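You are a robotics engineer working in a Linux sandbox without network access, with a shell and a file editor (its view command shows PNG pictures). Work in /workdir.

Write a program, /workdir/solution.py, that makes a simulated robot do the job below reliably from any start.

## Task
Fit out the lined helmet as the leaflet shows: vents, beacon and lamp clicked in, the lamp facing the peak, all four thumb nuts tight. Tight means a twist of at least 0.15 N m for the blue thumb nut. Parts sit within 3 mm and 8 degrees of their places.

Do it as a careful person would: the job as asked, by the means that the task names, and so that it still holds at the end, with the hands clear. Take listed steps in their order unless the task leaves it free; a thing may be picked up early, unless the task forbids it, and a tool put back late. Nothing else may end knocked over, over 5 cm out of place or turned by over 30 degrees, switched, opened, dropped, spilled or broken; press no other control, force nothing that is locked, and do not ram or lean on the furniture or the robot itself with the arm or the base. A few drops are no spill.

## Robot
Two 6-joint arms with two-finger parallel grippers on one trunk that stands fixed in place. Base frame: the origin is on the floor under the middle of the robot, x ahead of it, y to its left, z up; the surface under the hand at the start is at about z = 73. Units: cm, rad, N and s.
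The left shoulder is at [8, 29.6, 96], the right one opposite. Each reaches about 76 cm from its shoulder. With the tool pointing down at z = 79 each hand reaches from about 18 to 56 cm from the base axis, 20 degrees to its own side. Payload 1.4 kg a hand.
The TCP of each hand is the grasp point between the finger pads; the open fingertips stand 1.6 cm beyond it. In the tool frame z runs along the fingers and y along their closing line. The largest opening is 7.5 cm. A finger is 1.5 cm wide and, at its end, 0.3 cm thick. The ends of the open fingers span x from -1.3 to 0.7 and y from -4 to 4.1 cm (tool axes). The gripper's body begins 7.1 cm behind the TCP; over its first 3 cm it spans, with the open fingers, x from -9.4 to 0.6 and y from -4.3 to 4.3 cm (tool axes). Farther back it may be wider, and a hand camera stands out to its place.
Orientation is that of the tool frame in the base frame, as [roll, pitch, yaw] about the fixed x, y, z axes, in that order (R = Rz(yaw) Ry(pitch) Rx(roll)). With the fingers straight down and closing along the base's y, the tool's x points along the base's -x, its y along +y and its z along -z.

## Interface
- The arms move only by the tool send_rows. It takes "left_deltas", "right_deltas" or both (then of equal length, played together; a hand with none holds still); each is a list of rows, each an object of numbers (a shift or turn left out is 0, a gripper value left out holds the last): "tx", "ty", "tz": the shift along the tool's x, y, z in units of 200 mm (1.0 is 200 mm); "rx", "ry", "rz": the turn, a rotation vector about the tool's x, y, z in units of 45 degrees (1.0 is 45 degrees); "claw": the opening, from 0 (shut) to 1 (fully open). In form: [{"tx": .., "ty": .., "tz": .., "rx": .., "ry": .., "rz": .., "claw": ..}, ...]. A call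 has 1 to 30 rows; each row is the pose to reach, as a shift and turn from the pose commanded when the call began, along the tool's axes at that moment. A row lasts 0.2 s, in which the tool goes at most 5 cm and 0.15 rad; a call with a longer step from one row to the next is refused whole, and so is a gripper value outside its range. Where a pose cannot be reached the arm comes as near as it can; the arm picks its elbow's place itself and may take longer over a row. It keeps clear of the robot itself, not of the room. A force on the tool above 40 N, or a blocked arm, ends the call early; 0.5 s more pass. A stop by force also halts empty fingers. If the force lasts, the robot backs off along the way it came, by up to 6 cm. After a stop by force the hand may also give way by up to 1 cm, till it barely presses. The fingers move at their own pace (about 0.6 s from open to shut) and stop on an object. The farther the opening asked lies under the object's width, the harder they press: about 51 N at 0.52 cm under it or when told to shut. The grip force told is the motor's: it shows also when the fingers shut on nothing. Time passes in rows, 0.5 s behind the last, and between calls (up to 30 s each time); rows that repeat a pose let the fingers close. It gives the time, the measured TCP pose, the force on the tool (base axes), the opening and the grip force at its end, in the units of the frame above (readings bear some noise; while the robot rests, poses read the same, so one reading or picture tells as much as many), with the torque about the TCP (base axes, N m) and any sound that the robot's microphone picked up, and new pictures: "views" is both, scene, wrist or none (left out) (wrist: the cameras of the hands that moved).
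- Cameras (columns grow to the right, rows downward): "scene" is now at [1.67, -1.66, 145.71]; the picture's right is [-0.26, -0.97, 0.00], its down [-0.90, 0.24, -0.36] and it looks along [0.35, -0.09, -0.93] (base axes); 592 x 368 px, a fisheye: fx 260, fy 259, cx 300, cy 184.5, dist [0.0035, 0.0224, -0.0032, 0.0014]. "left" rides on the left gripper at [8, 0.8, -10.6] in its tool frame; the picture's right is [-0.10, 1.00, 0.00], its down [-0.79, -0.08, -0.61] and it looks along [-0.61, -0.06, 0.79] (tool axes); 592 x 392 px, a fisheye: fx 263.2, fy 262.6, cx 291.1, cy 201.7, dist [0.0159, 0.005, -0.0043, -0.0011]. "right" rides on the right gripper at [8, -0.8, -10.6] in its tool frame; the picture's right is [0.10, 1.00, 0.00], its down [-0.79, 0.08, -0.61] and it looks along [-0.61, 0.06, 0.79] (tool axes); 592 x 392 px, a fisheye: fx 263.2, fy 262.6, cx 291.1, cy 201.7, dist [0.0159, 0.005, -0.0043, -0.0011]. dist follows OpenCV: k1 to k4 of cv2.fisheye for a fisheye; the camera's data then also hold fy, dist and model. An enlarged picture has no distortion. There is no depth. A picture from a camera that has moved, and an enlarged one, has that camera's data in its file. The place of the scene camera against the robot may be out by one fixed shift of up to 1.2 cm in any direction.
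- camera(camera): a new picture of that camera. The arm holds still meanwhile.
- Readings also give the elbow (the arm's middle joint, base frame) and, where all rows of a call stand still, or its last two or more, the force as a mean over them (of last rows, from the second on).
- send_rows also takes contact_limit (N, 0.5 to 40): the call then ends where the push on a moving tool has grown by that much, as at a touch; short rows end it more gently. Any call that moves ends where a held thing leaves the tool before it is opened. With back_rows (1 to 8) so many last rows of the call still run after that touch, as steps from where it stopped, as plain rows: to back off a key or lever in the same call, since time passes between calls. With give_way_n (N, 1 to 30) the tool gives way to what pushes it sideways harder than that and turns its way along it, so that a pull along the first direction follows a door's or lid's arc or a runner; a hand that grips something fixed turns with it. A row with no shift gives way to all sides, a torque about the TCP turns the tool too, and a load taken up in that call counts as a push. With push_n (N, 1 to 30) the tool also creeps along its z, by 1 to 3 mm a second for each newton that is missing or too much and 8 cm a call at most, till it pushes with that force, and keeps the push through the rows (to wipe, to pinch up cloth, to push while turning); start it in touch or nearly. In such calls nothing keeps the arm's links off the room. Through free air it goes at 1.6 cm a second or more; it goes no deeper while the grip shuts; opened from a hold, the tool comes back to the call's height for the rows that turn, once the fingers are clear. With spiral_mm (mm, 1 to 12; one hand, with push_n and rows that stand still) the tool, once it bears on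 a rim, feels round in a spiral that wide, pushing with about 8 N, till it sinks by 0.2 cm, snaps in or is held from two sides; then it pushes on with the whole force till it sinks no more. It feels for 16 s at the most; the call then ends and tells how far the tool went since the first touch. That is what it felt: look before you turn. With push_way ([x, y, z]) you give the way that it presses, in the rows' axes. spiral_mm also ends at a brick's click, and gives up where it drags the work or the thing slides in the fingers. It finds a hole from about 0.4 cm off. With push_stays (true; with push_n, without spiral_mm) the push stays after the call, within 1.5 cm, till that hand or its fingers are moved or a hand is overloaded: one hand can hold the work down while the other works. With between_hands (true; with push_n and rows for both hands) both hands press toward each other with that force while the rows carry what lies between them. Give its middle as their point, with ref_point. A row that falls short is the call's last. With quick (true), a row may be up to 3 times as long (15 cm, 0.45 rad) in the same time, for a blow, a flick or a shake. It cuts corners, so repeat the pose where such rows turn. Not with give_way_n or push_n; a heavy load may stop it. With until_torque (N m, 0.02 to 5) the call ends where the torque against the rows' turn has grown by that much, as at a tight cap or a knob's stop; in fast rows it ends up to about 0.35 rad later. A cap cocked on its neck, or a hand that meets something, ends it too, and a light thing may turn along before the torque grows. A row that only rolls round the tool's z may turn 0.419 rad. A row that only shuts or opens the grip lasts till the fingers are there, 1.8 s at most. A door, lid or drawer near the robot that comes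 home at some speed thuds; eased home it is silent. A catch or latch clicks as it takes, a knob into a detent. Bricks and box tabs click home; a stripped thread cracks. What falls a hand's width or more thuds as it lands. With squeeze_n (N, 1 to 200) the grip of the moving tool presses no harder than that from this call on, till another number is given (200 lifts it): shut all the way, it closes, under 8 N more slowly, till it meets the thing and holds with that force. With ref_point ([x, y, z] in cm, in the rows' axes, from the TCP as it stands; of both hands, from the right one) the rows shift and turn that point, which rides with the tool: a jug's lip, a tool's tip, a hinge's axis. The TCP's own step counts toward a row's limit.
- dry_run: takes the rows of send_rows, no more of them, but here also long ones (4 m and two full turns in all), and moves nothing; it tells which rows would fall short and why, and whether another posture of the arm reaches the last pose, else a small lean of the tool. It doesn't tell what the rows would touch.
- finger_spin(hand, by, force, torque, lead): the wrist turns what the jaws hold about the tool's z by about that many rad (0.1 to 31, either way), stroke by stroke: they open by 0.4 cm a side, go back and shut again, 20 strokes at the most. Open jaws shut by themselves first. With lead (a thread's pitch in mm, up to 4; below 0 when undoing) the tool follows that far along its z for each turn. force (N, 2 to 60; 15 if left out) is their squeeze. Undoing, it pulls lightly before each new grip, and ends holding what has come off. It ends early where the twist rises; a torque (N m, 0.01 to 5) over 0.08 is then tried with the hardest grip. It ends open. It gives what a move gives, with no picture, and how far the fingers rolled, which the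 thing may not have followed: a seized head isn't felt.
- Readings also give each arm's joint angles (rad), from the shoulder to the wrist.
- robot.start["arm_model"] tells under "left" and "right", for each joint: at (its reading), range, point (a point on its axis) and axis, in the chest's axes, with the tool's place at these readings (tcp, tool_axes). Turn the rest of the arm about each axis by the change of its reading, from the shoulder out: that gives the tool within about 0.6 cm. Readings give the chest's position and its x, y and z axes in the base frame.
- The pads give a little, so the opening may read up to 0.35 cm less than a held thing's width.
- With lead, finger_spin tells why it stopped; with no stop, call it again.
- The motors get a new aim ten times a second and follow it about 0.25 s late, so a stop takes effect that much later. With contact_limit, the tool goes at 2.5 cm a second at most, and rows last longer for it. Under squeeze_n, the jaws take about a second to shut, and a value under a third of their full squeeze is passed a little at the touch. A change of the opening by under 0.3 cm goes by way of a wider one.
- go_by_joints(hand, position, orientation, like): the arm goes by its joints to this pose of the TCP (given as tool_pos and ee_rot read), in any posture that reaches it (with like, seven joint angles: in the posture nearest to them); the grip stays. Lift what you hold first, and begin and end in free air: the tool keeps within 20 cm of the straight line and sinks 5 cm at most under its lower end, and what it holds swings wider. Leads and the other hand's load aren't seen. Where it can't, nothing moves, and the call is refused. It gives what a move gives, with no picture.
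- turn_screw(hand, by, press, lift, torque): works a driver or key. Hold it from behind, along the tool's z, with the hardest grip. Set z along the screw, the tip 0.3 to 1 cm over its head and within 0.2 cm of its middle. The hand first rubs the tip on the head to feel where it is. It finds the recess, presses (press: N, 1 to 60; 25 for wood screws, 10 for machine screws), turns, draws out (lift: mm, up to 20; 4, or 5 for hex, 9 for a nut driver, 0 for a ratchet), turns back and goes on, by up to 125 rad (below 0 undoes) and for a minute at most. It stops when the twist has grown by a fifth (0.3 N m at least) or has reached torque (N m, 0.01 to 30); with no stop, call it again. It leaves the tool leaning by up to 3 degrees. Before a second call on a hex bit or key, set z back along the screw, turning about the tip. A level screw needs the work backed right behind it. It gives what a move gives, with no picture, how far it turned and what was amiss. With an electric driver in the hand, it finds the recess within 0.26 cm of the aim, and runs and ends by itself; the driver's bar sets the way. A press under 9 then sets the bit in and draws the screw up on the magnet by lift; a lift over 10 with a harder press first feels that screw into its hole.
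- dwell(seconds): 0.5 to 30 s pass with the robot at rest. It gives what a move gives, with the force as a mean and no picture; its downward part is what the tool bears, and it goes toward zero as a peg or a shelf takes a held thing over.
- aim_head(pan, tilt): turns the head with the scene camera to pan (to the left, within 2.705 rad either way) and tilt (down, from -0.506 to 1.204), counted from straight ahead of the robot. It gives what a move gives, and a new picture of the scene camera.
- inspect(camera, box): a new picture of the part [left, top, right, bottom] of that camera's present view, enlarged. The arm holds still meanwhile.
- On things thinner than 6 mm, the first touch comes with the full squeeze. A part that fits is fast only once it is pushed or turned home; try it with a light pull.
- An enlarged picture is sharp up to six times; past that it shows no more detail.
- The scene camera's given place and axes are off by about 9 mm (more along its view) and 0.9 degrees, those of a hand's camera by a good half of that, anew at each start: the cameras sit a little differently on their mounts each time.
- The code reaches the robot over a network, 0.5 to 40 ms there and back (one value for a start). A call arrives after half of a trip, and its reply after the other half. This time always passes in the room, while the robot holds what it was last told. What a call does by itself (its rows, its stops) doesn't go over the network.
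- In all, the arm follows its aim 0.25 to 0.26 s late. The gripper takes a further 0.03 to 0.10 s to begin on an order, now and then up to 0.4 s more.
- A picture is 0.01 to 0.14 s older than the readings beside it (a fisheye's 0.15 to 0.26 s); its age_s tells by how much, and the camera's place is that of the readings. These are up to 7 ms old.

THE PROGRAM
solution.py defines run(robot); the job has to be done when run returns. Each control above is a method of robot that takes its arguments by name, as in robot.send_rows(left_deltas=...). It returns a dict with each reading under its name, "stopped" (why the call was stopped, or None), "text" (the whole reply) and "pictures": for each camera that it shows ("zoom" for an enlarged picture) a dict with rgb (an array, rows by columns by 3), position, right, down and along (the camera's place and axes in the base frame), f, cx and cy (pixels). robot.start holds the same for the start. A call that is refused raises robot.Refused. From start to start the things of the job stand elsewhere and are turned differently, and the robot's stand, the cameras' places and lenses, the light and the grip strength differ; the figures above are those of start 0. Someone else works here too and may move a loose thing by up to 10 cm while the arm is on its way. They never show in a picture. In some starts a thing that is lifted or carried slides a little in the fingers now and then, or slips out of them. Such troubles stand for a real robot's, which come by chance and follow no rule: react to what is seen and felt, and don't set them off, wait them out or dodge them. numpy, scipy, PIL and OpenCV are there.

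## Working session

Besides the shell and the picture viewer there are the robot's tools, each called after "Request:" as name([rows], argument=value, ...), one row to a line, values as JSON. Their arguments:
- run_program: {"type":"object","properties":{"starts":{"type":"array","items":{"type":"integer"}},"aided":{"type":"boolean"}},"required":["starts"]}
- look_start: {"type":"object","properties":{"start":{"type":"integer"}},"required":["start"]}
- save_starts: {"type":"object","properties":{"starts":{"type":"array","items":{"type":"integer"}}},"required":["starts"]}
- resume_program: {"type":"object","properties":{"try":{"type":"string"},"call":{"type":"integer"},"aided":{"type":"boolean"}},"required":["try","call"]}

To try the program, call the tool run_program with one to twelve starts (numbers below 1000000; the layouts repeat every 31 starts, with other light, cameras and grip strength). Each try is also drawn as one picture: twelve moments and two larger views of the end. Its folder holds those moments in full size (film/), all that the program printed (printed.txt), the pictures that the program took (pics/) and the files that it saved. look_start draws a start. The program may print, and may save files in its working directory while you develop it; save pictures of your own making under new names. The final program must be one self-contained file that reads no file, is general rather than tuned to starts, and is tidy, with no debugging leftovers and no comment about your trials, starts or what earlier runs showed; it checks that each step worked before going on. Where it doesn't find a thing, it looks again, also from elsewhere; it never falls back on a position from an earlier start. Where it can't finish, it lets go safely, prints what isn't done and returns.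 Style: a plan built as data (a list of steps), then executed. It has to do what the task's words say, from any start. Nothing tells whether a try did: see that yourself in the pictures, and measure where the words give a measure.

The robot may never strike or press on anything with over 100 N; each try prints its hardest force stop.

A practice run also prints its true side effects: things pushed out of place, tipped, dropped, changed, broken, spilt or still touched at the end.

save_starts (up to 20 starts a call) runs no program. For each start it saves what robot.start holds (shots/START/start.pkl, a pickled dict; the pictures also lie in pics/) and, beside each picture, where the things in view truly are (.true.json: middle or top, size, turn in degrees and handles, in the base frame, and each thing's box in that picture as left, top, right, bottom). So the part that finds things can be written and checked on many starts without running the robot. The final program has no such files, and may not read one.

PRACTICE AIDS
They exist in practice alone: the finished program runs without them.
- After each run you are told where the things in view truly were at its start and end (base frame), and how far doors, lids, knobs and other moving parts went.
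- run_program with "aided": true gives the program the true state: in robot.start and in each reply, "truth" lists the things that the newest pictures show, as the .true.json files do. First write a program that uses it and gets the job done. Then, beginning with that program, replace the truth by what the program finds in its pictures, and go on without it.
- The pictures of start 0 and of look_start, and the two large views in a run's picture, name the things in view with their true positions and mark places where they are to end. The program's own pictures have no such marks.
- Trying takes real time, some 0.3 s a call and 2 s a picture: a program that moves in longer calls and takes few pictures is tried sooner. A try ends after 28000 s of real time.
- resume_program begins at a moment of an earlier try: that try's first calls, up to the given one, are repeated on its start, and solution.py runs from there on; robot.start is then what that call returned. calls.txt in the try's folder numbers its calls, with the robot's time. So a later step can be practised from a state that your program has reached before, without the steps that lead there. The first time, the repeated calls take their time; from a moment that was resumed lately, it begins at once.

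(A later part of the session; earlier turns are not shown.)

Request:
run_program(starts=[21,22,23,24,25,26,27,28,29,30])

```text
start 21: the program ran to its end; ended at 2125 s after 1427 calls; force stops 0; side effects: none; picture: runs/032_start21/film.png
truly, at the start (base frame, cm): lamp rail middle [46.0, -32.0, 74.6], turned -147.0 degrees; helmet peak middle [58.7, -38.9, 75.7], turned 177.0 degrees; vent plug middle [48.9, 25.0, 75.1], turned 144.0 degrees; vent plug middle [62.3, 33.9, 73.9], turned 78.0 degrees; vent plug middle [40.5, 35.7, 73.9], turned 139.0 degrees; vent plug middle [55.2, 32.2, 74.2], turned -12.0 degrees; red beacon middle [37.0, 13.0, 75.9], turned 17.0 degrees; blue thumb nut middle [32.8, -24.9, 74.1], turned 89.0 degrees; blue thumb nut middle [46.2, -24.4, 74.9], turned 93.0 degrees; blue thumb nut middle [36.4, -36.0, 74.9], turned -113.0 degrees; blue thumb nut middle [43.8, -42.8, 74.9], turned 21.0 degrees; helmet lamp middle [39.6, 22.4, 76.1], turned 71.0 degrees; lined helmet middle [52.5, -5.0, 81.9], turned -90.0 degrees; helmet kit board middle [50.0, -7.0, 74.4], turned -90.0 degrees
truly, at the end (base frame, cm): lamp rail middle [52.3, -5.2, 88.2], turned 89.0 degrees; helmet peak middle [52.1, -17.9, 87.5], turned -91.0 degrees; vent plug middle [57.5, -8.1, 87.3], turned 97.0 degrees; vent plug middle [57.5, -2.1, 87.4], turned 7.0 degrees; vent plug middle [47.1, -1.9, 87.4], turned -135.0 degrees; vent plug middle [47.0, -7.9, 87.4], turned -90.0 degrees; red beacon middle [52.4, 4.2, 88.1], turned -50.0 degrees; blue thumb nut middle [48.4, -14.1, 87.9], turned -112.0 degrees; blue thumb nut middle [52.4, -1.0, 89.4], turned 127.0 degrees; blue thumb nut middle [52.2, -9.4, 89.4], turned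 138.0 degrees; blue thumb nut middle [56.0, -14.3, 87.9], turned -42.0 degrees; helmet lamp middle [52.3, -5.3, 89.8], turned -90.0 degrees
click in the near rear vent: the vent is not where it was

start 22: the program ran to its end; ended at 2006 s after 1356 calls; force stops 0; side effects: none; picture: runs/032_start22/film.png
truly, at the start (base frame, cm): lamp rail middle [49.0, -46.2, 74.4], turned 148.0 degrees; helmet peak middle [59.4, -31.4, 75.7], turned -172.0 degrees; vent plug middle [43.9, 33.8, 73.9], turned 135.0 degrees; vent plug middle [56.9, 11.5, 75.1], turned 81.0 degrees; vent plug middle [67.9, 14.3, 73.9], turned -160.0 degrees; vent plug middle [39.9, 24.8, 75.1], turned 49.0 degrees; red beacon middle [48.6, 14.7, 75.6], turned 21.0 degrees; blue thumb nut middle [37.5, -46.6, 74.1], turned 177.0 degrees; blue thumb nut middle [31.4, -24.6, 73.7], turned -130.0 degrees; blue thumb nut middle [40.0, -25.6, 74.9], turned 114.0 degrees; blue thumb nut middle [37.6, -34.8, 74.9], turned -108.0 degrees; helmet lamp middle [32.6, -1.3, 74.9], turned -177.0 degrees; lined helmet middle [52.5, -5.0, 81.9], turned -90.0 degrees; helmet kit board middle [50.0, -7.0, 74.4], turned -90.0 degrees
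truly, at the end (base frame, cm): lamp rail middle [52.3, -5.2, 88.2], turned -90.0 degrees; helmet peak middle [52.4, -17.9, 87.5], turned -89.0 degrees; vent plug middle [47.1, -2.0, 87.3], turned -5.0 degrees; vent plug middle [57.5, -8.0, 87.3], turned 115.0 degrees; vent plug middle [57.5, -2.0, 87.4], turned -170.0 degrees; vent plug middle [47.1, -8.0, 87.3], turned 87.0 degrees; red beacon middle [52.3, 4.2, 88.1], turned 48.0 degrees; blue thumb nut middle [48.6, -14.2, 87.9], turned 150.0 degrees; blue thumb nut middle [52.3, -1.0, 89.4], turned 122.0 degrees; blue thumb nut middle [52.4, -9.4, 89.4], turned 155.0 degrees; blue thumb nut middle [56.2, -14.2, 87.9], turned -142.0 degrees; helmet lamp middle [52.3, -5.3, 89.8], turned -90.0 degrees

start 23: the program ran to its end; ended at 1201 s after 661 calls; force stops 0; side effects: fit vent1 on the floor; picture: runs/032_start23/film.png
truly, at the start (base frame, cm): lamp rail middle [42.1, -8.8, 74.6], turned 6.0 degrees; helmet peak middle [47.5, -18.2, 75.7], turned -90.0 degrees; vent plug middle [28.0, 36.8, 75.1], turned -99.0 degrees; vent plug middle [58.3, 31.5, 73.9], turned 98.0 degrees; vent plug middle [47.9, 28.7, 75.1], turned 140.0 degrees; vent plug middle [33.5, 29.8, 75.1], turned -130.0 degrees; red beacon middle [39.9, 29.0, 75.9], turned -42.0 degrees; blue thumb nut middle [23.9, 7.7, 73.7], turned -156.0 degrees; blue thumb nut middle [27.5, -25.5, 74.9], turned -116.0 degrees; blue thumb nut middle [36.9, -18.7, 74.9], turned 51.0 degrees; blue thumb nut middle [38.8, -31.3, 74.1], turned 6.0 degrees; helmet lamp middle [44.5, 49.5, 74.9], turned 166.0 degrees; lined helmet middle [42.5, 10.0, 81.9], turned -90.0 degrees; helmet kit board middle [40.0, 8.0, 74.4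], turned -90.0 degrees
truly, at the end (base frame, cm): lamp rail middle [41.8, -8.8, 74.6], turned 6.0 degrees; helmet peak middle [47.5, -18.2, 75.7], turned -90.0 degrees; vent plug middle [37.3, 7.2, 87.3], turned 138.0 degrees; vent plug middle [47.7, 7.2, 87.3], turned 144.0 degrees; vent plug middle [47.7, 13.2, 87.3], turned 173.0 degrees; red beacon middle [39.9, 29.0, 75.9], turned -42.0 degrees; blue thumb nut middle [21.6, 3.9, 73.7], turned -167.0 degrees; blue thumb nut middle [27.5, -25.5, 74.9], turned -116.0 degrees; blue thumb nut middle [36.9, -18.7, 74.9], turned 51.0 degrees; blue thumb nut middle [38.8, -31.3, 74.1], turned 6.0 degrees; helmet lamp middle [44.5, 49.5, 74.9], turned 166.0 degrees; lined helmet middle [42.5, 10.0, 81.9], turned -90.0 degrees; helmet kit board middle [40.0, 8.0, 74.4], turned -90.0 degrees
click in the near rear vent: a vent is not to be found
click in the near rear vent: a vent is not to be found
click in the near rear vent: a vent is not to be found
click in the near rear vent: a vent is not to be found
click in the near rear vent: a vent is not to be found
click in the near rear vent: a vent is not to be found
click in the near rear vent: a vent is not to be found
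click in the near rear vent: a vent is not to be found
Not done: click in the near rear vent; click in the beacon; lay the rail on its studs; screw the rail's rear thumb nut tight; screw the rail's front thumb nut tight; lay the peak on its studs; screw the peak's far thumb nut tight; screw the peak's near thumb nut tight; click in the lamp, facing the peak; check that every part is in its place

start 24: the program ran to its end; ended at 1638 s after 1112 calls; force stops 0; side effects: none; picture: runs/032_start24/film.png
truly, at the start (base frame, cm): lamp rail middle [27.3, -33.3, 74.6], turned -55.0 degrees; helmet peak middle [46.1, -31.1, 75.7], turned -169.0 degrees; vent plug middle [39.3, 20.3, 75.3], turned 87.0 degrees; vent plug middle [58.9, 6.9, 73.9], turned -67.0 degrees; vent plug middle [28.2, 8.2, 75.1], turned 11.0 degrees; vent plug middle [54.5, 21.0, 75.1], turned 153.0 degrees; red beacon middle [39.2, 25.3, 75.8], turned -64.0 degrees; blue thumb nut middle [28.0, -47.3, 73.7], turned 139.0 degrees; blue thumb nut middle [26.5, -14.2, 74.9], turned 163.0 degrees; blue thumb nut middle [22.9, -4.5, 73.7], turned 126.0 degrees; blue thumb nut middle [36.3, -47.9, 73.7], turned 173.0 degrees; helmet lamp middle [46.0, 35.4, 74.9], turned -120.0 degrees; lined helmet middle [42.5, -5.0, 81.9], turned -90.0 degrees; helmet kit board middle [40.0, -7.0, 74.4], turned -90.0 degrees
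truly, at the end (base frame, cm): lamp rail middle [42.4, -5.3, 88.2], turned 88.0 degrees; helmet peak middle [42.2, -18.0, 87.5], turned -91.0 degrees; vent plug middle [37.3, -2.0, 87.4], turned -38.0 degrees; vent plug middle [47.6, -8.2, 87.4], turned -85.0 degrees; vent plug middle [47.7, -2.2, 87.4], turned 39.0 degrees; vent plug middle [37.2, -8.0, 87.4], turned 30.0 degrees; red beacon middle [42.6, 4.1, 88.1], turned -42.0 degrees; blue thumb nut middle [38.4, -14.3, 87.9], turned 147.0 degrees; blue thumb nut middle [42.5, -1.1, 89.4], turned 133.0 degrees; blue thumb nut middle [42.3, -9.5, 89.4], turned 21.0 degrees; blue thumb nut middle [46.0, -14.4, 87.9], turned 155.0 degrees; helmet lamp middle [42.4, -5.5, 89.8], turned -91.0 degrees; lined helmet middle [42.4, -5.3, 81.9], turned -91.0 degrees

start 25: the program ran to its end; ended at 494 s after 374 calls; force stops 0; side effects: none; picture: runs/032_start25/film.png
truly, at the start (base frame, cm): lamp rail middle [44.0, -41.3, 74.1], turned 0.0 degrees; helmet peak middle [26.5, -42.2, 75.2], turned 173.0 degrees; vent plug middle [22.9, 16.2, 73.9], turned -169.0 degrees; vent plug middle [59.0, 21.6, 73.9], turned 62.0 degrees; vent plug middle [57.8, 11.2, 73.9], turned 127.0 degrees; vent plug middle [40.1, 21.7, 75.3], turned -122.0 degrees; red beacon middle [26.3, 2.2, 75.9], turned -162.0 degrees; blue thumb nut middle [44.1, -27.0, 74.9], turned 20.0 degrees; blue thumb nut middle [45.5, -21.4, 74.9], turned -77.0 degrees; blue thumb nut middle [23.4, -29.8, 73.7], turned 90.0 degrees; blue thumb nut middle [50.5, -20.1, 74.9], turned 143.0 degrees; helmet lamp middle [57.9, 1.4, 74.9], turned -96.0 degrees; lined helmet middle [42.5, 0.0, 81.9], turned -90.0 degrees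; helmet kit board middle [40.0, -2.0, 74.4], turned -90.0 degrees
truly, at the end (base frame, cm): lamp rail middle [44.0, -41.3, 74.1], turned 0.0 degrees; helmet peak middle [26.5, -42.2, 75.2], turned 173.0 degrees; vent plug middle [37.3, 3.2, 87.4], turned 4.0 degrees; vent plug middle [47.7, 3.2, 87.3], turned 41.0 degrees; vent plug middle [47.7, -2.8, 87.4], turned 107.0 degrees; vent plug middle [37.3, -2.8, 87.3], turned 136.0 degrees; red beacon middle [42.5, 9.5, 88.1], turned 55.0 degrees; blue thumb nut middle [44.1, -27.0, 74.9], turned 20.0 degrees; blue thumb nut middle [45.5, -21.4, 74.9], turned -77.0 degrees; blue thumb nut middle [23.4, -29.8, 73.7], turned 90.0 degrees; blue thumb nut middle [50.5, -20.1, 74.9], turned 143.0 degrees; helmet lamp middle [57.9, 1.4, 74.9], turned -96.0 degrees
lay the rail on its studs: no hand can take the rail
lay the rail on its studs: no hand can take the rail
lay the rail on its studs: no hand can take the rail
lay the rail on its studs: no hand can take the rail
lay the rail on its studs: no hand can take the rail
lay the rail on its studs: no hand can take the rail
lay the rail on its studs: no hand can take the rail
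lay the rail on its studs: no hand can take the rail
Not done: lay the rail on its studs; screw the rail's rear thumb nut tight; screw the rail's front thumb nut tight; lay the peak on its studs; screw the peak's far thumb nut tight; screw the peak's near thumb nut tight; click in the lamp, facing the peak; check that every part is in its place

start 26: the program ran to its end; ended at 2918 s after 1915 calls; force stops 0; side effects: none; picture: runs/032_start26/film.png
truly, at the start (base frame, cm): lamp rail middle [27.4, -4.3, 73.4], turned 90.0 degrees; helmet peak middle [42.0, -28.5, 75.7], turned 153.0 degrees; vent plug middle [50.9, 24.7, 75.1], turned 21.0 degrees; vent plug middle [28.5, 12.5, 74.3], turned 114.0 degrees; vent plug middle [42.6, 44.3, 73.9], turned 160.0 degrees; vent plug middle [64.2, 14.6, 73.9], turned -65.0 degrees; red beacon middle [64.2, 21.5, 74.4], turned -29.0 degrees; blue thumb nut middle [52.1, -37.9, 73.7], turned 91.0 degrees; blue thumb nut middle [33.4, -9.4, 74.9], turned -65.0 degrees; blue thumb nut middle [31.5, -25.4, 74.9], turned -180.0 degrees; blue thumb nut middle [29.4, -38.8, 73.7], turned -158.0 degrees; helmet lamp middle [64.7, 32.7, 74.7], turned 122.0 degrees; lined helmet middle [47.5, 5.0, 81.9], turned -90.0 degrees; helmet kit board middle [45.0, 3.0, 74.4], turned -90.0 degrees
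truly, at the end (base frame, cm): lamp rail middle [47.4, 4.7, 88.2], turned 90.0 degrees; helmet peak middle [47.6, -8.0, 87.5], turned -89.0 degrees; vent plug middle [52.7, 1.9, 87.4], turned 60.0 degrees; vent plug middle [42.3, 1.8, 87.3], turned -153.0 degrees; vent plug middle [42.3, 7.8, 87.4], turned 7.0 degrees; vent plug middle [52.7, 7.9, 87.3], turned -63.0 degrees; red beacon middle [47.4, 14.1, 88.1], turned -171.0 degrees; blue thumb nut middle [43.8, -4.3, 87.9], turned -90.0 degrees; blue thumb nut middle [47.4, 8.9, 89.4], turned -116.0 degrees; blue thumb nut middle [51.4, -4.3, 87.9], turned 76.0 degrees; blue thumb nut middle [47.5, 0.5, 89.4], turned 149.0 degrees; helmet lamp middle [64.7, 32.7, 74.7], turned 122.0 degrees; lined helmet middle [47.5, 4.7, 81.9], turned -90.0 degrees
screw the peak's near thumb nut tight: the fingers missed the thumb nut
screw the peak's near thumb nut tight: the thumb nut is not made out in the fingers
screw the peak's near thumb nut tight: the thumb nut is not seen in its place
screw the peak's near thumb nut tight: the thumb nut is not seen in its place
screw the peak's near thumb nut tight: the thumb nut is not seen in its place
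screw the peak's near thumb nut tight: the thumb nut does not get tight
screw the peak's near thumb nut tight: the thumb nut does not get tight
screw the peak's near thumb nut tight: the thumb nut does not get tight
Not done: screw the peak's near thumb nut tight; click in the lamp, facing the peak; check that every part is in its place

start 27: the program ran to its end; ended at 1923 s after 1230 calls; force stops 0; side effects: none; picture: runs/032_start27/film.png
truly, at the start (base frame, cm): lamp rail middle [28.7, -39.4, 74.1], turned -90.0 degrees; helmet peak middle [46.5, -44.5, 75.7], turned -101.0 degrees; vent plug middle [41.2, 29.3, 73.9], turned 66.0 degrees; vent plug middle [28.9, 4.8, 74.2], turned -55.0 degrees; vent plug middle [30.3, 17.1, 75.1], turned -156.0 degrees; red beacon middle [34.7, 27.9, 74.7], turned -93.0 degrees; blue thumb nut middle [27.7, -22.1, 73.7], turned 139.0 degrees; blue thumb nut middle [26.7, -10.8, 73.7], turned -40.0 degrees; blue thumb nut middle [41.3, -33.9, 74.9], turned -165.0 degrees; blue thumb nut middle [31.3, -16.9, 74.9], turned 95.0 degrees; helmet lamp middle [64.3, 12.2, 74.9], turned 105.0 degrees; lined helmet middle [47.5, -10.0, 81.9], turned -90.0 degrees; helmet kit board middle [45.0, -12.0, 74.4], turned -90.0 degrees
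truly, at the end (base frame, cm): lamp rail middle [47.5, -10.2, 88.2], turned 90.0 degrees; helmet peak middle [47.4, -22.9, 87.5], turned -90.0 degrees; vent plug middle [42.3, -7.0, 87.3], turned -80.0 degrees; vent plug middle [52.6, -13.0, 87.4], turned -53.0 degrees; vent plug middle [42.2, -13.0, 87.4], turned 85.0 degrees; vent plug middle [52.7, -7.0, 87.4], turned 161.0 degrees; red beacon middle [47.5, -0.8, 88.1], turned -30.0 degrees; blue thumb nut middle [51.2, -19.2, 87.9], turned -10.0 degrees; blue thumb nut middle [47.5, -6.0, 89.4], turned -95.0 degrees; blue thumb nut middle [43.6, -19.2, 87.9], turned 85.0 degrees; blue thumb nut middle [47.4, -14.4, 89.4], turned 55.0 degrees; helmet lamp middle [47.5, -10.4, 89.8], turned -90.0 degrees; lined helmet middle [47.5, -10.2, 81.9], turned -90.0 degrees

start 28: the program ran to its end; ended at 1665 s after 1094 calls; force stops 0; side effects: none; picture: runs/032_start28/film.png
truly, at the start (base frame, cm): lamp rail middle [30.6, -43.3, 73.4], turned 31.0 degrees; helmet peak middle [46.3, -35.2, 75.5], turned 172.0 degrees; vent plug middle [45.4, 44.0, 73.9], turned 20.0 degrees; vent plug middle [57.8, 33.6, 73.9], turned -63.0 degrees; vent plug middle [35.1, 22.6, 75.1], turned 119.0 degrees; vent plug middle [27.3, 27.3, 75.1], turned -77.0 degrees; red beacon middle [52.2, 25.7, 75.9], turned -33.0 degrees; blue thumb nut middle [51.6, -20.7, 74.9], turned 14.0 degrees; blue thumb nut middle [25.4, -24.7, 74.9], turned -126.0 degrees; blue thumb nut middle [45.9, -19.8, 74.9], turned 117.0 degrees; blue thumb nut middle [26.2, -15.7, 74.9], turned 60.0 degrees; helmet lamp middle [29.4, 41.1, 76.1], turned 98.0 degrees; lined helmet middle [42.5, 5.0, 81.9], turned -90.0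 degrees; helmet kit board middle [40.0, 3.0, 74.4], turned -90.0 degrees
truly, at the end (base frame, cm): lamp rail middle [42.5, 5.0, 88.2], turned 88.0 degrees; helmet peak middle [42.2, -7.8, 87.5], turned -92.0 degrees; vent plug middle [37.2, 2.3, 87.3], turned -167.0 degrees; vent plug middle [37.4, 8.3, 87.4], turned 137.0 degrees; vent plug middle [47.6, 2.0, 87.3], turned 117.0 degrees; vent plug middle [47.8, 8.0, 87.3], turned -158.0 degrees; red beacon middle [42.8, 14.3, 88.1], turned -85.0 degrees; blue thumb nut middle [46.1, -4.2, 87.9], turned -35.0 degrees; blue thumb nut middle [42.4, 0.7, 89.4], turned 101.0 degrees; blue thumb nut middle [38.5, -4.0, 87.9], turned 78.0 degrees; blue thumb nut middle [42.6, 9.1, 89.4], turned -12.0 degrees; helmet lamp middle [42.5, 4.8, 89.8], turned -92.0 degrees; lined helmet middle [42.5, 4.9, 81.9], turned -92.0 degrees

start 29: the program ran to its end; ended at 1782 s after 1178 calls; force stops 0; side effects: none; picture: runs/032_start29/film.png
truly, at the start (base frame, cm): lamp rail middle [45.2, -33.0, 74.6], turned 8.0 degrees; helmet peak middle [52.5, -23.2, 75.7], turned -90.0 degrees; vent plug middle [41.9, 45.8, 73.9], turned -159.0 degrees; vent plug middle [61.8, 25.3, 73.9], turned -125.0 degrees; vent plug middle [54.5, 24.6, 75.1], turned -34.0 degrees; red beacon middle [33.2, 34.0, 75.9], turned 107.0 degrees; blue thumb nut middle [26.6, -13.9, 73.7], turned -128.0 degrees; blue thumb nut middle [55.8, -30.9, 74.9], turned 144.0 degrees; blue thumb nut middle [57.3, -14.6, 74.9], turned 99.0 degrees; blue thumb nut middle [27.7, -33.8, 73.7], turned -66.0 degrees; helmet lamp middle [30.5, 6.6, 76.1], turned 107.0 degrees; lined helmet middle [47.5, 5.0, 81.9], turned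 -90.0 degrees; helmet kit board middle [45.0, 3.0, 74.4], turned -90.0 degrees
truly, at the end (base frame, cm): lamp rail middle [47.5, 4.6, 88.2], turned 88.0 degrees; helmet peak middle [47.2, -8.1, 87.5], turned -91.0 degrees; vent plug middle [42.4, 7.9, 87.4], turned 3.0 degrees; vent plug middle [52.8, 7.6, 87.4], turned -146.0 degrees; vent plug middle [42.2, 1.9, 87.4], turned 89.0 degrees; vent plug middle [52.6, 1.6, 87.4], turned 2.0 degrees; red beacon middle [47.8, 14.0, 88.1], turned 115.0 degrees; blue thumb nut middle [47.4, 0.4, 89.4], turned -86.0 degrees; blue thumb nut middle [51.0, -4.6, 87.9], turned 159.0 degrees; blue thumb nut middle [47.6, 8.8, 89.4], turned 54.0 degrees; blue thumb nut middle [43.4, -4.3, 87.9], turned 167.0 degrees; helmet lamp middle [47.5, 4.4, 89.8], turned -92.0 degrees

start 30: the program ran to its end; ended at 1858 s after 1248 calls; force stops 0; side effects: none; picture: runs/032_start30/film.png
truly, at the start (base frame, cm): lamp rail middle [24.3, -14.8, 74.4], turned 96.0 degrees; helmet peak middle [47.5, -23.2, 75.7], turned -90.0 degrees; vent plug middle [46.0, 42.1, 74.2], turned -140.0 degrees; vent plug middle [51.3, 45.2, 73.9], turned 14.0 degrees; vent plug middle [36.5, 43.2, 73.9], turned 126.0 degrees; vent plug middle [26.7, 5.4, 75.1], turned 117.0 degrees; red beacon middle [26.8, 16.3, 75.9], turned -158.0 degrees; blue thumb nut middle [29.2, 0.8, 74.9], turned 176.0 degrees; blue thumb nut middle [42.6, -12.4, 74.9], turned 39.0 degrees; blue thumb nut middle [49.1, -32.4, 74.9], turned -147.0 degrees; blue thumb nut middle [47.4, -13.5, 74.9], turned -74.0 degrees; helmet lamp middle [28.0, 29.5, 75.9], turned 117.0 degrees; lined helmet middle [42.5, 5.0, 81.9], turned -90.0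 degrees; helmet kit board middle [40.0, 3.0, 74.4], turned -90.0 degrees
truly, at the end (base frame, cm): lamp rail middle [42.7, 4.4, 88.2], turned 87.0 degrees; helmet peak middle [42.0, -8.2, 87.5], turned -93.0 degrees; vent plug middle [37.3, 1.9, 87.4], turned 172.0 degrees; vent plug middle [37.6, 7.9, 87.4], turned -167.0 degrees; vent plug middle [48.0, 7.3, 87.4], turned -2.0 degrees; vent plug middle [47.7, 1.3, 87.4], turned 34.0 degrees; red beacon middle [43.2, 13.8, 88.1], turned -54.0 degrees; blue thumb nut middle [45.9, -4.8, 87.9], turned 69.0 degrees; blue thumb nut middle [42.4, 0.2, 89.4], turned -30.0 degrees; blue thumb nut middle [38.4, -4.4, 87.9], turned 143.0 degrees; blue thumb nut middle [42.9, 8.6, 89.4], turned -92.0 degrees; helmet lamp middle [42.7, 4.3, 89.8], turned -93.0 degrees; lined helmet middle [42.6, 4.4, 81.9], turned -93.0 degrees
```

```bash
cd /workdir; ls runs/032_start23 runs/032_start23/film; ls runs/032_start23/pics | wc -l; ls runs/032_start23/pics | head -8; head -20 runs/032_start23/calls.txt | cut -c1-200
```

```text
runs/032_start23:
calls.txt
film
film.png
pics
printed.txt
solution.py

runs/032_start23/film:
00_0s.png
01_25s.png
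02_63s.png
03_104s.png
04_158s.png
05_272s.png
06_385s.png
07_534s.png
08_738s.png
09_874s.png
10_1031s.png
11_1201s.png
482
000_left.json
000_left.png
000_right.json
000_right.png
000_scene.json
000_scene.png
006_scene.json
006_scene.png
1 0.8 s go_by_joints
2 3.1 s send_rows
3 3.9 s go_by_joints
4 6.8 s send_rows
5 8.2 s aim_head
6 9.2 s dwell
7 9.2 s camera
8 9.8 s inspect
9 10.5 s inspect
10 10.6 s inspect
11 10.6 s inspect
12 10.7 s inspect
13 11.9 s inspect
14 13.2 s inspect
15 14.4 s inspect
16 15.7 s inspect
17 17.1 s inspect
18 18.4 s inspect
19 19.8 s inspect
20 21.1 s inspect
```

View /workdir/runs/032_start23/film.png

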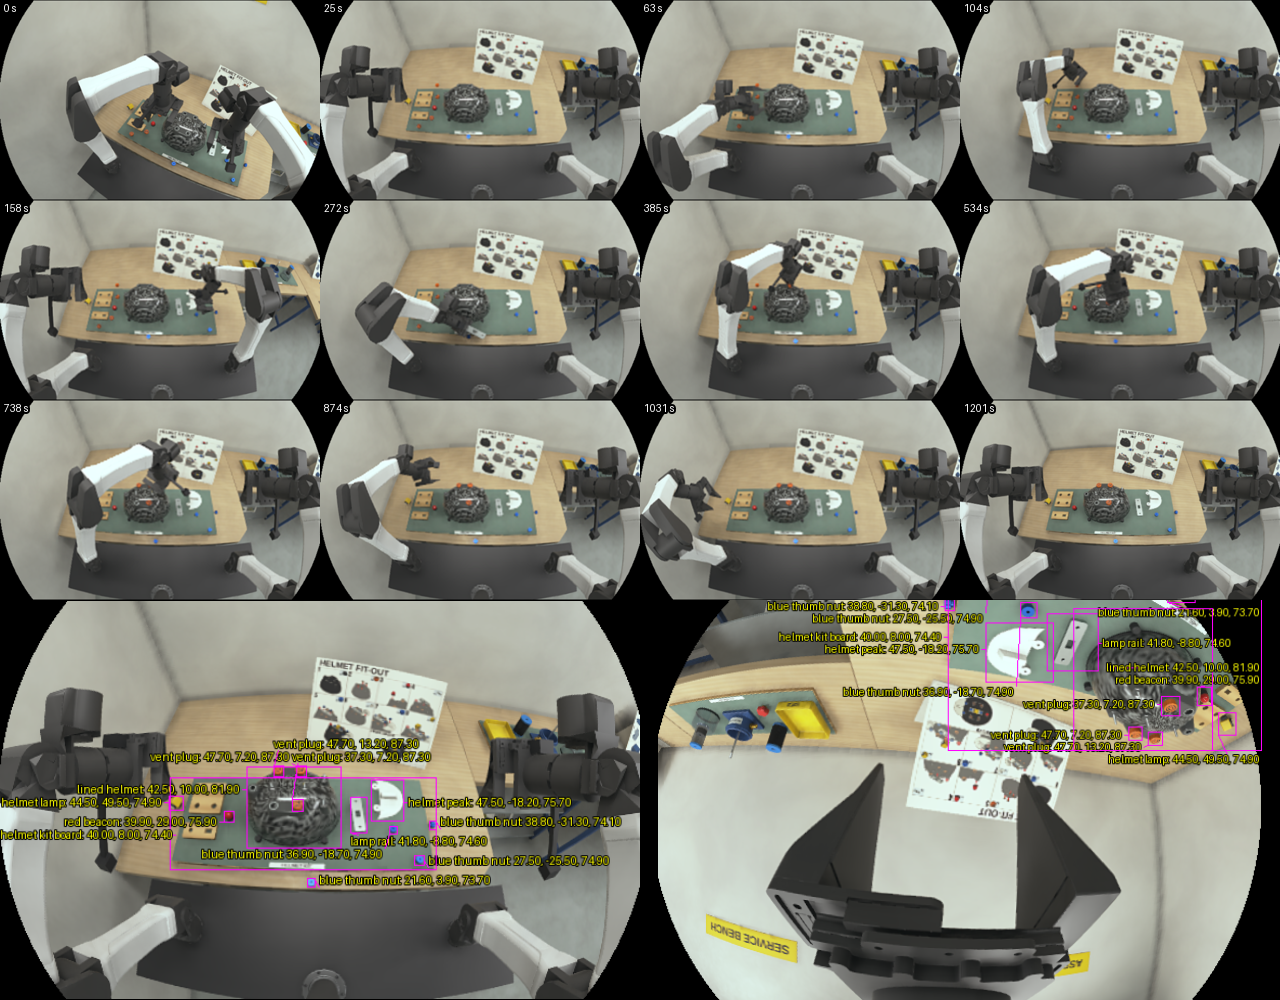

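```bash
cd /workdir && cat src/g_*.py
```

```text
# ---------------------------------------------------------------------------- choosing grasps

TIP_CORNERS = np.array([(x, 0, FINGER[0][0]) for x in FINGER[0][1:3]])
SNUG, AMPLE = 0.6, 1.8
REGRASP_COST = 3
SEAT_LEANS = np.array([0, 2, 5, 8])
STROKE_STEP = 7.5
RUN_UP = 0.5


@dataclass(eq=False)
class Seat:
    """A part's place on the helmet, and how far the part goes down from where it first can touch."""
    frame: np.ndarray
    depth: float


@dataclass
class Transfer:
    """One pick and place: the tool's pose in the part, and the part's pose on the bench or at last on its seat."""
    thing: Thing
    arm: Arm
    grasp: np.ndarray
    width: float
    target: np.ndarray
    is_last: bool
    cost: float


@dataclass
class Shove:
    """One push along the bench: where the tool starts, and which way and how far the part goes."""
    arm: Arm
    tool: np.ndarray
    way: np.ndarray
    length: float
    cost: float


@cache
def grasps(kind):
    """The tool's poses in a part, by grasp and spin, with the grips that they use."""
    found = {}
    for number, grip in enumerate(kind.grips):
        ahead = np.cross(grip.closing, Y if grip.closing is X else X)
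        for side, pitch in product((1, -1), range(0, 360, 5)):
            closing = side * grip.closing
            turn = np.c_[np.cross(closing, ahead), closing, ahead] @ about(Y, pitch)
            place, tips = np.array(grip.centre, float), (TIP_CORNERS - PAD) @ turn[2]
            place -= grip.short * turn[:, 2]
            if turn[2, 2] < -0.3:
                place[2] = max(place[2], grip.band[0] - tips.min())
            elif turn[2, 2] > 0.3:
                place[2] = min(place[2], grip.band[1] - tips.max())
            tool = pose(place, turn) @ pose(-PAD)
            points, radii = hand_balls(grip.width + SNUG)
            if clearances(kind.shape, carry(tool, points), radii, 1).min() > 0.1:
                found.setdefault((number, *(turn[2] if kind.is_round else turn).round(3).ravel()), (tool, grip))
    tools, grips = zip(*found.values())
    return pose(turn=kind.spins) @ np.array(tools)[:, None], grips


def way_back(tool):
    """The way by which the hand comes to the bench and leaves it."""
    return unit(Z - tool[..., :3, 2])


def awkwardness(arm, tools, widths, retreat, obstacles=None):
    """How near poses of the tool come to the arm's limits and to obstacles; infinite where it fails."""
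    q, slack = arm.solve(np.array([tools, shifted(tools, retreat)]))
    slack = slack.min(0)
    cost = np.where(slack > 0.06, 2 * ramp(slack, 0.35, 0.06) ** 2 + 0.5 * angle(tools[:, :3, 2], -Z) ** 2, np.inf)
    for tool in arm.shunned:
        is_near = norm((tools - tool)[:, :3, 3], axis=1) < 2.5
        cost += 2.5 * is_near * ramp(norm((tools - tool)[:, :3, :3], axis=(1, 2)), 1.4, 0.4)
    if obstacles is not None:
        for angles, spare, least in ((q[0], SNUG, 0.1), (q.mean(0), SNUG, 0.1), (q[1], SNUG, 0.1), (q[0], AMPLE, -9)):
            open_ = np.flatnonzero(np.isfinite(cost))
            room = arm.room(angles[open_], widths[open_] + spare, obstacles, 0.5, caution=3) if len(open_) else 0
            cost[open_] += np.where(room > least, 0.7 * ramp(room, 0.5, max(least, -0.2)), np.inf)
    return cost


def sockets_in_view(arm, tools, widths):
    """How many of the helmet's sockets the hand's camera sees past the fingers."""
    eye = arm.mount[:3, 3]
    sights = carry(inv(tools), [(x, y, SOCKET_HEIGHT) for x, y, _ in SOCKETS]) - eye
    _, y, z = np.moveaxis(eye + sights * (0.6 - eye[0]) / np.minimum(sights[..., :1], -0.1), -1, 0)
    return ((z > 3) | (z > -5) & (np.abs(y) > widths[:, None] / 2 + 1.5 - 0.45 * z)).sum(1)


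def grasp_costs(arm, kind, frames, obstacles=None, seat=None):
    """The cost of each grasp and spin of a part, at poses that differ only in place and heading."""
    tools, grips = grasps(kind)
    widths = np.array([grip.width for grip in grips])
    down = tools[..., :3, :3].swapaxes(-1, -2) @ -frames[0, 2, :3]
    usable = (down[..., 2] > 0.5) & (np.abs(down[..., 1]) < (0.7 if obstacles else 0.4))
    grasp, spin = np.nonzero(usable & np.array([[grip.fits or seat is None] for grip in grips]))
    placed = (frames[:, None] @ tools[grasp, spin]).reshape(-1, 4, 4)
    retreat = 4 * way_back(placed) if seat is None else (seat.depth + 1.2) * Z
    cost = awkwardness(arm, placed, np.tile(widths[grasp], len(frames)), retreat, obstacles)
    cost += 4 * placed[:, 2, 1] ** 2 + np.tile(np.array([grip.cost for grip in grips])[grasp], len(frames))
    if seat is not None:
        rise = np.arcsin(unit(carry(placed, arm.mount[:3, 3]) - frames[0, :3, 3])[:, 2])
        cost += 10 * ramp(rise, 40 * DEG, 10 * DEG) ** 2 + np.where(rise > 10 * DEG, 0, np.inf)
        cost += 1.5 * kind.is_round * ramp(rise, 60 * DEG, 80 * DEG)
        cost += 6 * ramp(sockets_in_view(arm, placed, widths[grasp]), 4, 0) ** 3
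    costs = np.full((len(frames), *usable.shape), np.inf)
    costs[:, grasp, spin] = cost.reshape(len(frames), -1)
    return costs


def free_places(bench, thing):
    """Points of the bench, well away from its edges, where a part may be set down to be taken anew."""
    points = np.array(list(product(np.arange(-15, 13, 2.5), np.arange(-52.5, 50, 2.5), [0.0])))
    points[:, 2] = floor_under(points)
    size = min(thing.kind.radius, 3)
    floors = floor_under(points[:, None] + (size + 0.9) * circle(8))
    points = points[(floors == points[:, 2:]).all(1) & (points[:, 2] <= BOARD_TOP)]
    room = clearances(neighbours(bench, thing), points + 0.7 * Z, size, thing.kind.radius + 1)
    places = []
    for number in np.argsort(norm(points, axis=1) / 100 - room - points[:, 2]):
        if room[number] > 1.2 and all(norm(points[number] - place) > 8 for place in places):
            places.append(points[number])
    return places[:20]


def neighbours(bench, thing):
    return bench.others(thing) + PEGS + SURFACES[2:] + HELMET[:1] + [bench.leaflet]


def lies_free(bench, thing, frame):
    """Whether a part at a pose would lie on one level and clear of everything else."""
    points = carry(frame, thing.kind.hull.points)
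    return np.ptp(floor_under(points)) == 0 and clearances(neighbours(bench, thing), points, 0).min() > 1


def grasp_table(bench, thing, frames, seat=None):
    """The costs of holding a part at some poses, clear of obstacles: by pose, by arm and grasp, and by spin."""
    return np.hstack([grasp_costs(arm.holding(None), thing.kind, frames, bench.obstacles(arm, thing, parked=True), seat)
                      for arm in bench.arms])


def plan_chain(bench, thing, ends, targets=None):
    """The first transfer of the cheapest chain to a good hold on a part; its cost is infinite if there is none.

    The ends tell by arm and grasp what it costs to end with that hold, the targets where the tool then goes.
    """
    kind, (tools, grips) = thing.kind, grasps(thing.kind)
    by_spin = grasp_table(bench, thing, thing.frame[None])[0]
    take, places = by_spin.min(1), free_places(bench, thing)

    def transfer(column, target, is_last, cost):
        arm, grasp = divmod(column, len(grips))
        tool = tools[grasp, by_spin[column].argmin()]
        return Transfer(thing, bench.arms[arm], tool, grips[grasp].width, target @ inv(tool), is_last, cost)

    column = (take + ends).argmin()
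    best = transfer(column, np.eye(4) if targets is None else targets[column], True, (take + ends).min())
    if places and best.cost > take.min() + REGRASP_COST + ends.min():
        groups = [np.array([kind.lying(turn, place) for turn in kind.headings(rest, 30) for place in places])
                  for rest in kind.rests]
        frames, spins = np.concatenate(groups), {}
        table = np.block([[grasp_costs(arm, kind, group).min(2) for arm in bench.arms] for group in groups]) + 0.6
        if kind.radius > 3:
            table[[not lies_free(bench, thing, frame) for frame in frames]] = np.inf
        for _ in range(120):
            onward = ends
            for _ in range(3):
                by_way_of = table + REGRASP_COST + (table + onward).min(1, keepdims=True)
                onward = np.minimum(onward, by_way_of.min(0))
            number, column = np.unravel_index((take + by_way_of).argmin(), table.shape)
            cost = take[column] + by_way_of[number, column]
            if cost >= best.cost:
                break
            if number in spins:
                return transfer(column, frames[number] @ tools[column % len(grips), spins[number][column]], False, cost)
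            checked = grasp_table(bench, thing, frames[[number]])[0]
            table[number], spins[number] = checked.min(1), checked.argmin(1)
    return best


def plan_seating(bench, thing, seat):
    """The first transfer toward a seat. If that is hard to reach, the part may lean some degrees toward the robot."""
    frames = nudged(seat.frame, np.outer(SEAT_LEANS, np.r_[0, 0, 0, -DEG * Y]))
    costs = np.hstack([grasp_table(bench, thing, bench.helmet @ frame[None], seat)[0] + lean
                       for frame, lean in zip(frames, SEAT_LEANS)])
    tools = np.hstack([frame @ np.tile(grasps(thing.kind)[0], (2, 1, 1, 1)) for frame in frames])
    return plan_chain(bench, thing, costs.min(1), tools[np.arange(len(costs)), costs.argmin(1)])


def choose_transfer(bench, kind, plan):
    """The transfer of the handiest part of a kind. Those by the helmet go first, before more is in their way."""
    things = bench.lying_about(kind)
    near = [thing for thing in things if abs(thing.middle[1]) < 22]
    behind = [thing for thing in near if thing.middle[0] > 0]
    return min(map(plan, behind or near or things), key=lambda transfer: transfer.cost)


def plan_hold(bench, thing, seat):
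    """The best hold on a part that stands in its seat, a little higher than to pick it up."""
    (tools, grips), costs = grasps(thing.kind), grasp_table(bench, thing, bench.helmet @ seat.frame[None], seat)
    arm, grasp, spin = np.unravel_index(costs.argmin(), (2, *tools.shape[:2]))
    if np.isinf(costs.min()):
        raise Trouble(f"no hand can press the {thing.kind.name}")
    return bench.arms[arm], shifted(tools[grasp, spin], 0.2 * Z), grips[grasp].width


def plan_stroke(bench, nut, seat):
    """The arm that best turns a nut on its stud, and the tool's poses in the nut through one clockwise stroke."""
    tools, choices = grasps(NUT)[0], []
    costs = grasp_table(bench, nut, bench.helmet @ seat.frame[None], seat)[0]
    for count in range(2, 10):
        windows = np.arange(len(ROUND))[:, None] - np.arange(count)
        total = costs[:, windows].mean(2) + 0.3 * costs[:, windows].max(2) + 8 / (count - 1)
        choices.append((total.min(), count, *np.unravel_index(total.argmin(), (2, *tools.shape[:2]))))
    cost, count, arm, grasp, first = min(choices)
    if np.isinf(cost):
        raise Trouble("no hand can turn the thumb nut")
    return bench.arms[arm], pose(turn=about(Z, np.arange(2 * count - 1) * -STROKE_STEP)) @ tools[grasp, first]


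# ---------------------------------------------------------------------------- choosing shoves

def take_costs(bench, thing, shifts=np.zeros((1, 3))):
    """How hard a part would be to take if it were shifted by so much."""
    return grasp_table(bench, thing, shifted(thing.frame, shifts)).min((1, 2))


def free_run(bench, thing, way):
    """How far a part can slide one way before it meets something or an edge."""
    points, lengths = carry(thing.frame, thing.kind.hull.points[::3]), np.arange(0, 22, 0.25)
    floor = floor_under(thing.middle)
    around = neighbours(bench, thing) + WALLS + [solid for solid in SURFACES if solid.bounds[1][2] > floor]
    room = clearances(around, points + lengths[:, None, None] * way, 0, 1).min(1)
    free = (room > min(room[0], 0) - 0.05) & (floor_under(thing.middle + np.outer(lengths + 0.7, way)) == floor)
    return lengths[np.minimum.accumulate(free)].max(initial=0)


def ways_out(bench, thing):
    """Shifts that would make a part clearly easier to take even if it strays a little, each with its cost."""
    enough, found = take_costs(bench, thing)[0] - 1, []
    for way in circle(12):
        run = free_run(bench, thing, way)
        lengths = np.minimum(run, [length for length in (0, 1, 2, 3.2, 4.8, 7, 10, 14, 20) if run >= 0.75 * length])
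        costs = take_costs(bench, thing, np.outer(lengths, way)) + lengths / 8
        choices = [(take_costs(bench, thing, length * way + 0.35 * circle(3)).clip(0, 7).mean() + length / 8, length)
                   for cost, length in sorted(zip(costs, lengths))[:2] if cost < enough]
        found += [(cost, length * way) for cost, length in sorted(choices)[:1] if cost < enough]
    return sorted(found, key=lambda aim: aim[0])


def touching(thing, way, probe, height, turns):
    """Poses of the tool at which some of its points touch a part from behind, and how poorly each would push."""
    axes, under = np.c_[way, np.cross(Z, way), Z], np.r_[thing.middle[:2], floor_under(thing.middle)]
    part = (carry(thing.frame, thing.kind.points) - under) @ axes
    ahead, aside, up = np.moveaxis(probe @ (np.swapaxes(turns, 1, 2) @ axes), -1, 0)
    lift = height - up.min(1)
    low, lowest = (up + lift[:, None] < max(level, height + 0.4) for level in (part[:, 2].max(), 0))
    front, foot = (np.where(some, ahead, -np.inf).max(1) for some in (low, lowest))
    face = low & (ahead > front[:, None] - 0.25)
    left, right = np.where(face, aside, -np.inf).max(1), np.where(face, aside, np.inf).min(1)
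    places = under + np.c_[part[:, 0].min() - front, -(left + right) / 2, lift] @ axes.T
    return pose(places, turns), 2 * ramp(left - right, 3, 0.3) ** 2 + 3 * ramp(front - foot, 0.2, 1.2)


def way_up(tool, way):
    """The way by which the hand leaves the bench without catching a part that it has pushed."""
    back = way_back(tool)
    return 3 * unit(back - np.multiply.outer(np.maximum(back @ way, 0), way))


def best_shove(bench, arm, load, thing, shift):
    """Searches the turns of the tool for the best one to shove a part with; the cost is infinite if none does."""
    way, obstacles = unit(shift), bench.obstacles(arm, but=thing, parked=True)
    opening, height = (RAKE_GRIP.width, 0.6) if load else (0, 0.4)
    finger = np.linspace(FINGER_POINTS[:24], FINGER_POINTS[6:30], 3, endpoint=False).reshape(-1, 3) + Y * opening / 2
    probe = np.concatenate([finger, finger * (1, -1, 1), *([carry(load.frame, load.kind.samples)] if load else [])])
    turns = Rotation.random(6000, random_state=RANDOM).as_matrix()
    turns = turns[turns[:, 2, 2] < -0.2]
    for spread in (0.12, 0.06, 0.03, 0.015, 0):
        tools, costs = touching(thing, way, probe, height, turns)
        tools = shifted(tools, np.array([-RUN_UP * way, shift])[:, None])
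        q, slack = arm.solve(np.r_[tools, shifted(tools, way_up(tools, way))])
        slack, room = slack.min(0), np.full(len(turns), -9.0)
        some = np.argsort(-np.minimum(slack, 0.1), kind="stable")[:500]
        room[some] = arm.holding(load).room(q[:, some], opening, obstacles, height, caution=3).min(0)
        fault = np.maximum(0.06 - slack, 0) * 5 + np.maximum(0.1 - room, 0)
        costs += ramp(slack, 0.3, 0.06) + 1.5 * ramp(room, height, 0.1) + 50 * fault + 9 * (fault > 0)
        best = np.argsort(costs)[:15]
        turns = np.r_[turns[best], rot(RANDOM.normal(0, spread, (150, 3))) @ turns[np.tile(best, 10)]]
    return Shove(arm, tools[0, best[0]], way, norm(shift), np.inf if fault[best[0]] else costs[best[0]])


def plan_shove(bench, thing, aims, hands):
    """The best first shove on one of the ways out, by one of some pairs of an arm and its load."""
    best = Shove(None, None, None, 0, np.inf)
    for (cost, shift), (arm, load), share in product(aims, hands, (1, 0.3)):
        handicap = cost - aims[0][0] + 2 * (share < 1)
        if handicap < best.cost:
            shove = best_shove(bench, arm, load, thing, unit(shift) * min(norm(shift), share * (5 if load else 3)))
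            shove.cost += handicap
            best = min(best, shove, key=lambda shove: shove.cost)
    return best


def rake_costs(bench, thing, aims):
    """By arm and grasp, how poorly the rail would shove a part if it stuck out ahead of the fingers."""
    tools, grips = grasps(RAIL)
    costs = np.full((2, len(grips)), np.inf)
    for (side, arm), pitch in product(enumerate(bench.arms), (35, 45)):
        chosen = np.isclose(tools[:, 0, 0, 2], np.sin(pitch * DEG)) & (tools[:, 0, 2, 2] < 0) & (tools[:, 0, 0, 0] < 0)
        for grasp in np.flatnonzero(chosen & [grip is RAKE_GRIP for grip in grips]):
            costs[side, grasp] = plan_shove(bench, thing, aims, [(arm, Thing(RAIL, inv(tools[grasp, 0])))]).cost
    return costs.ravel()
```

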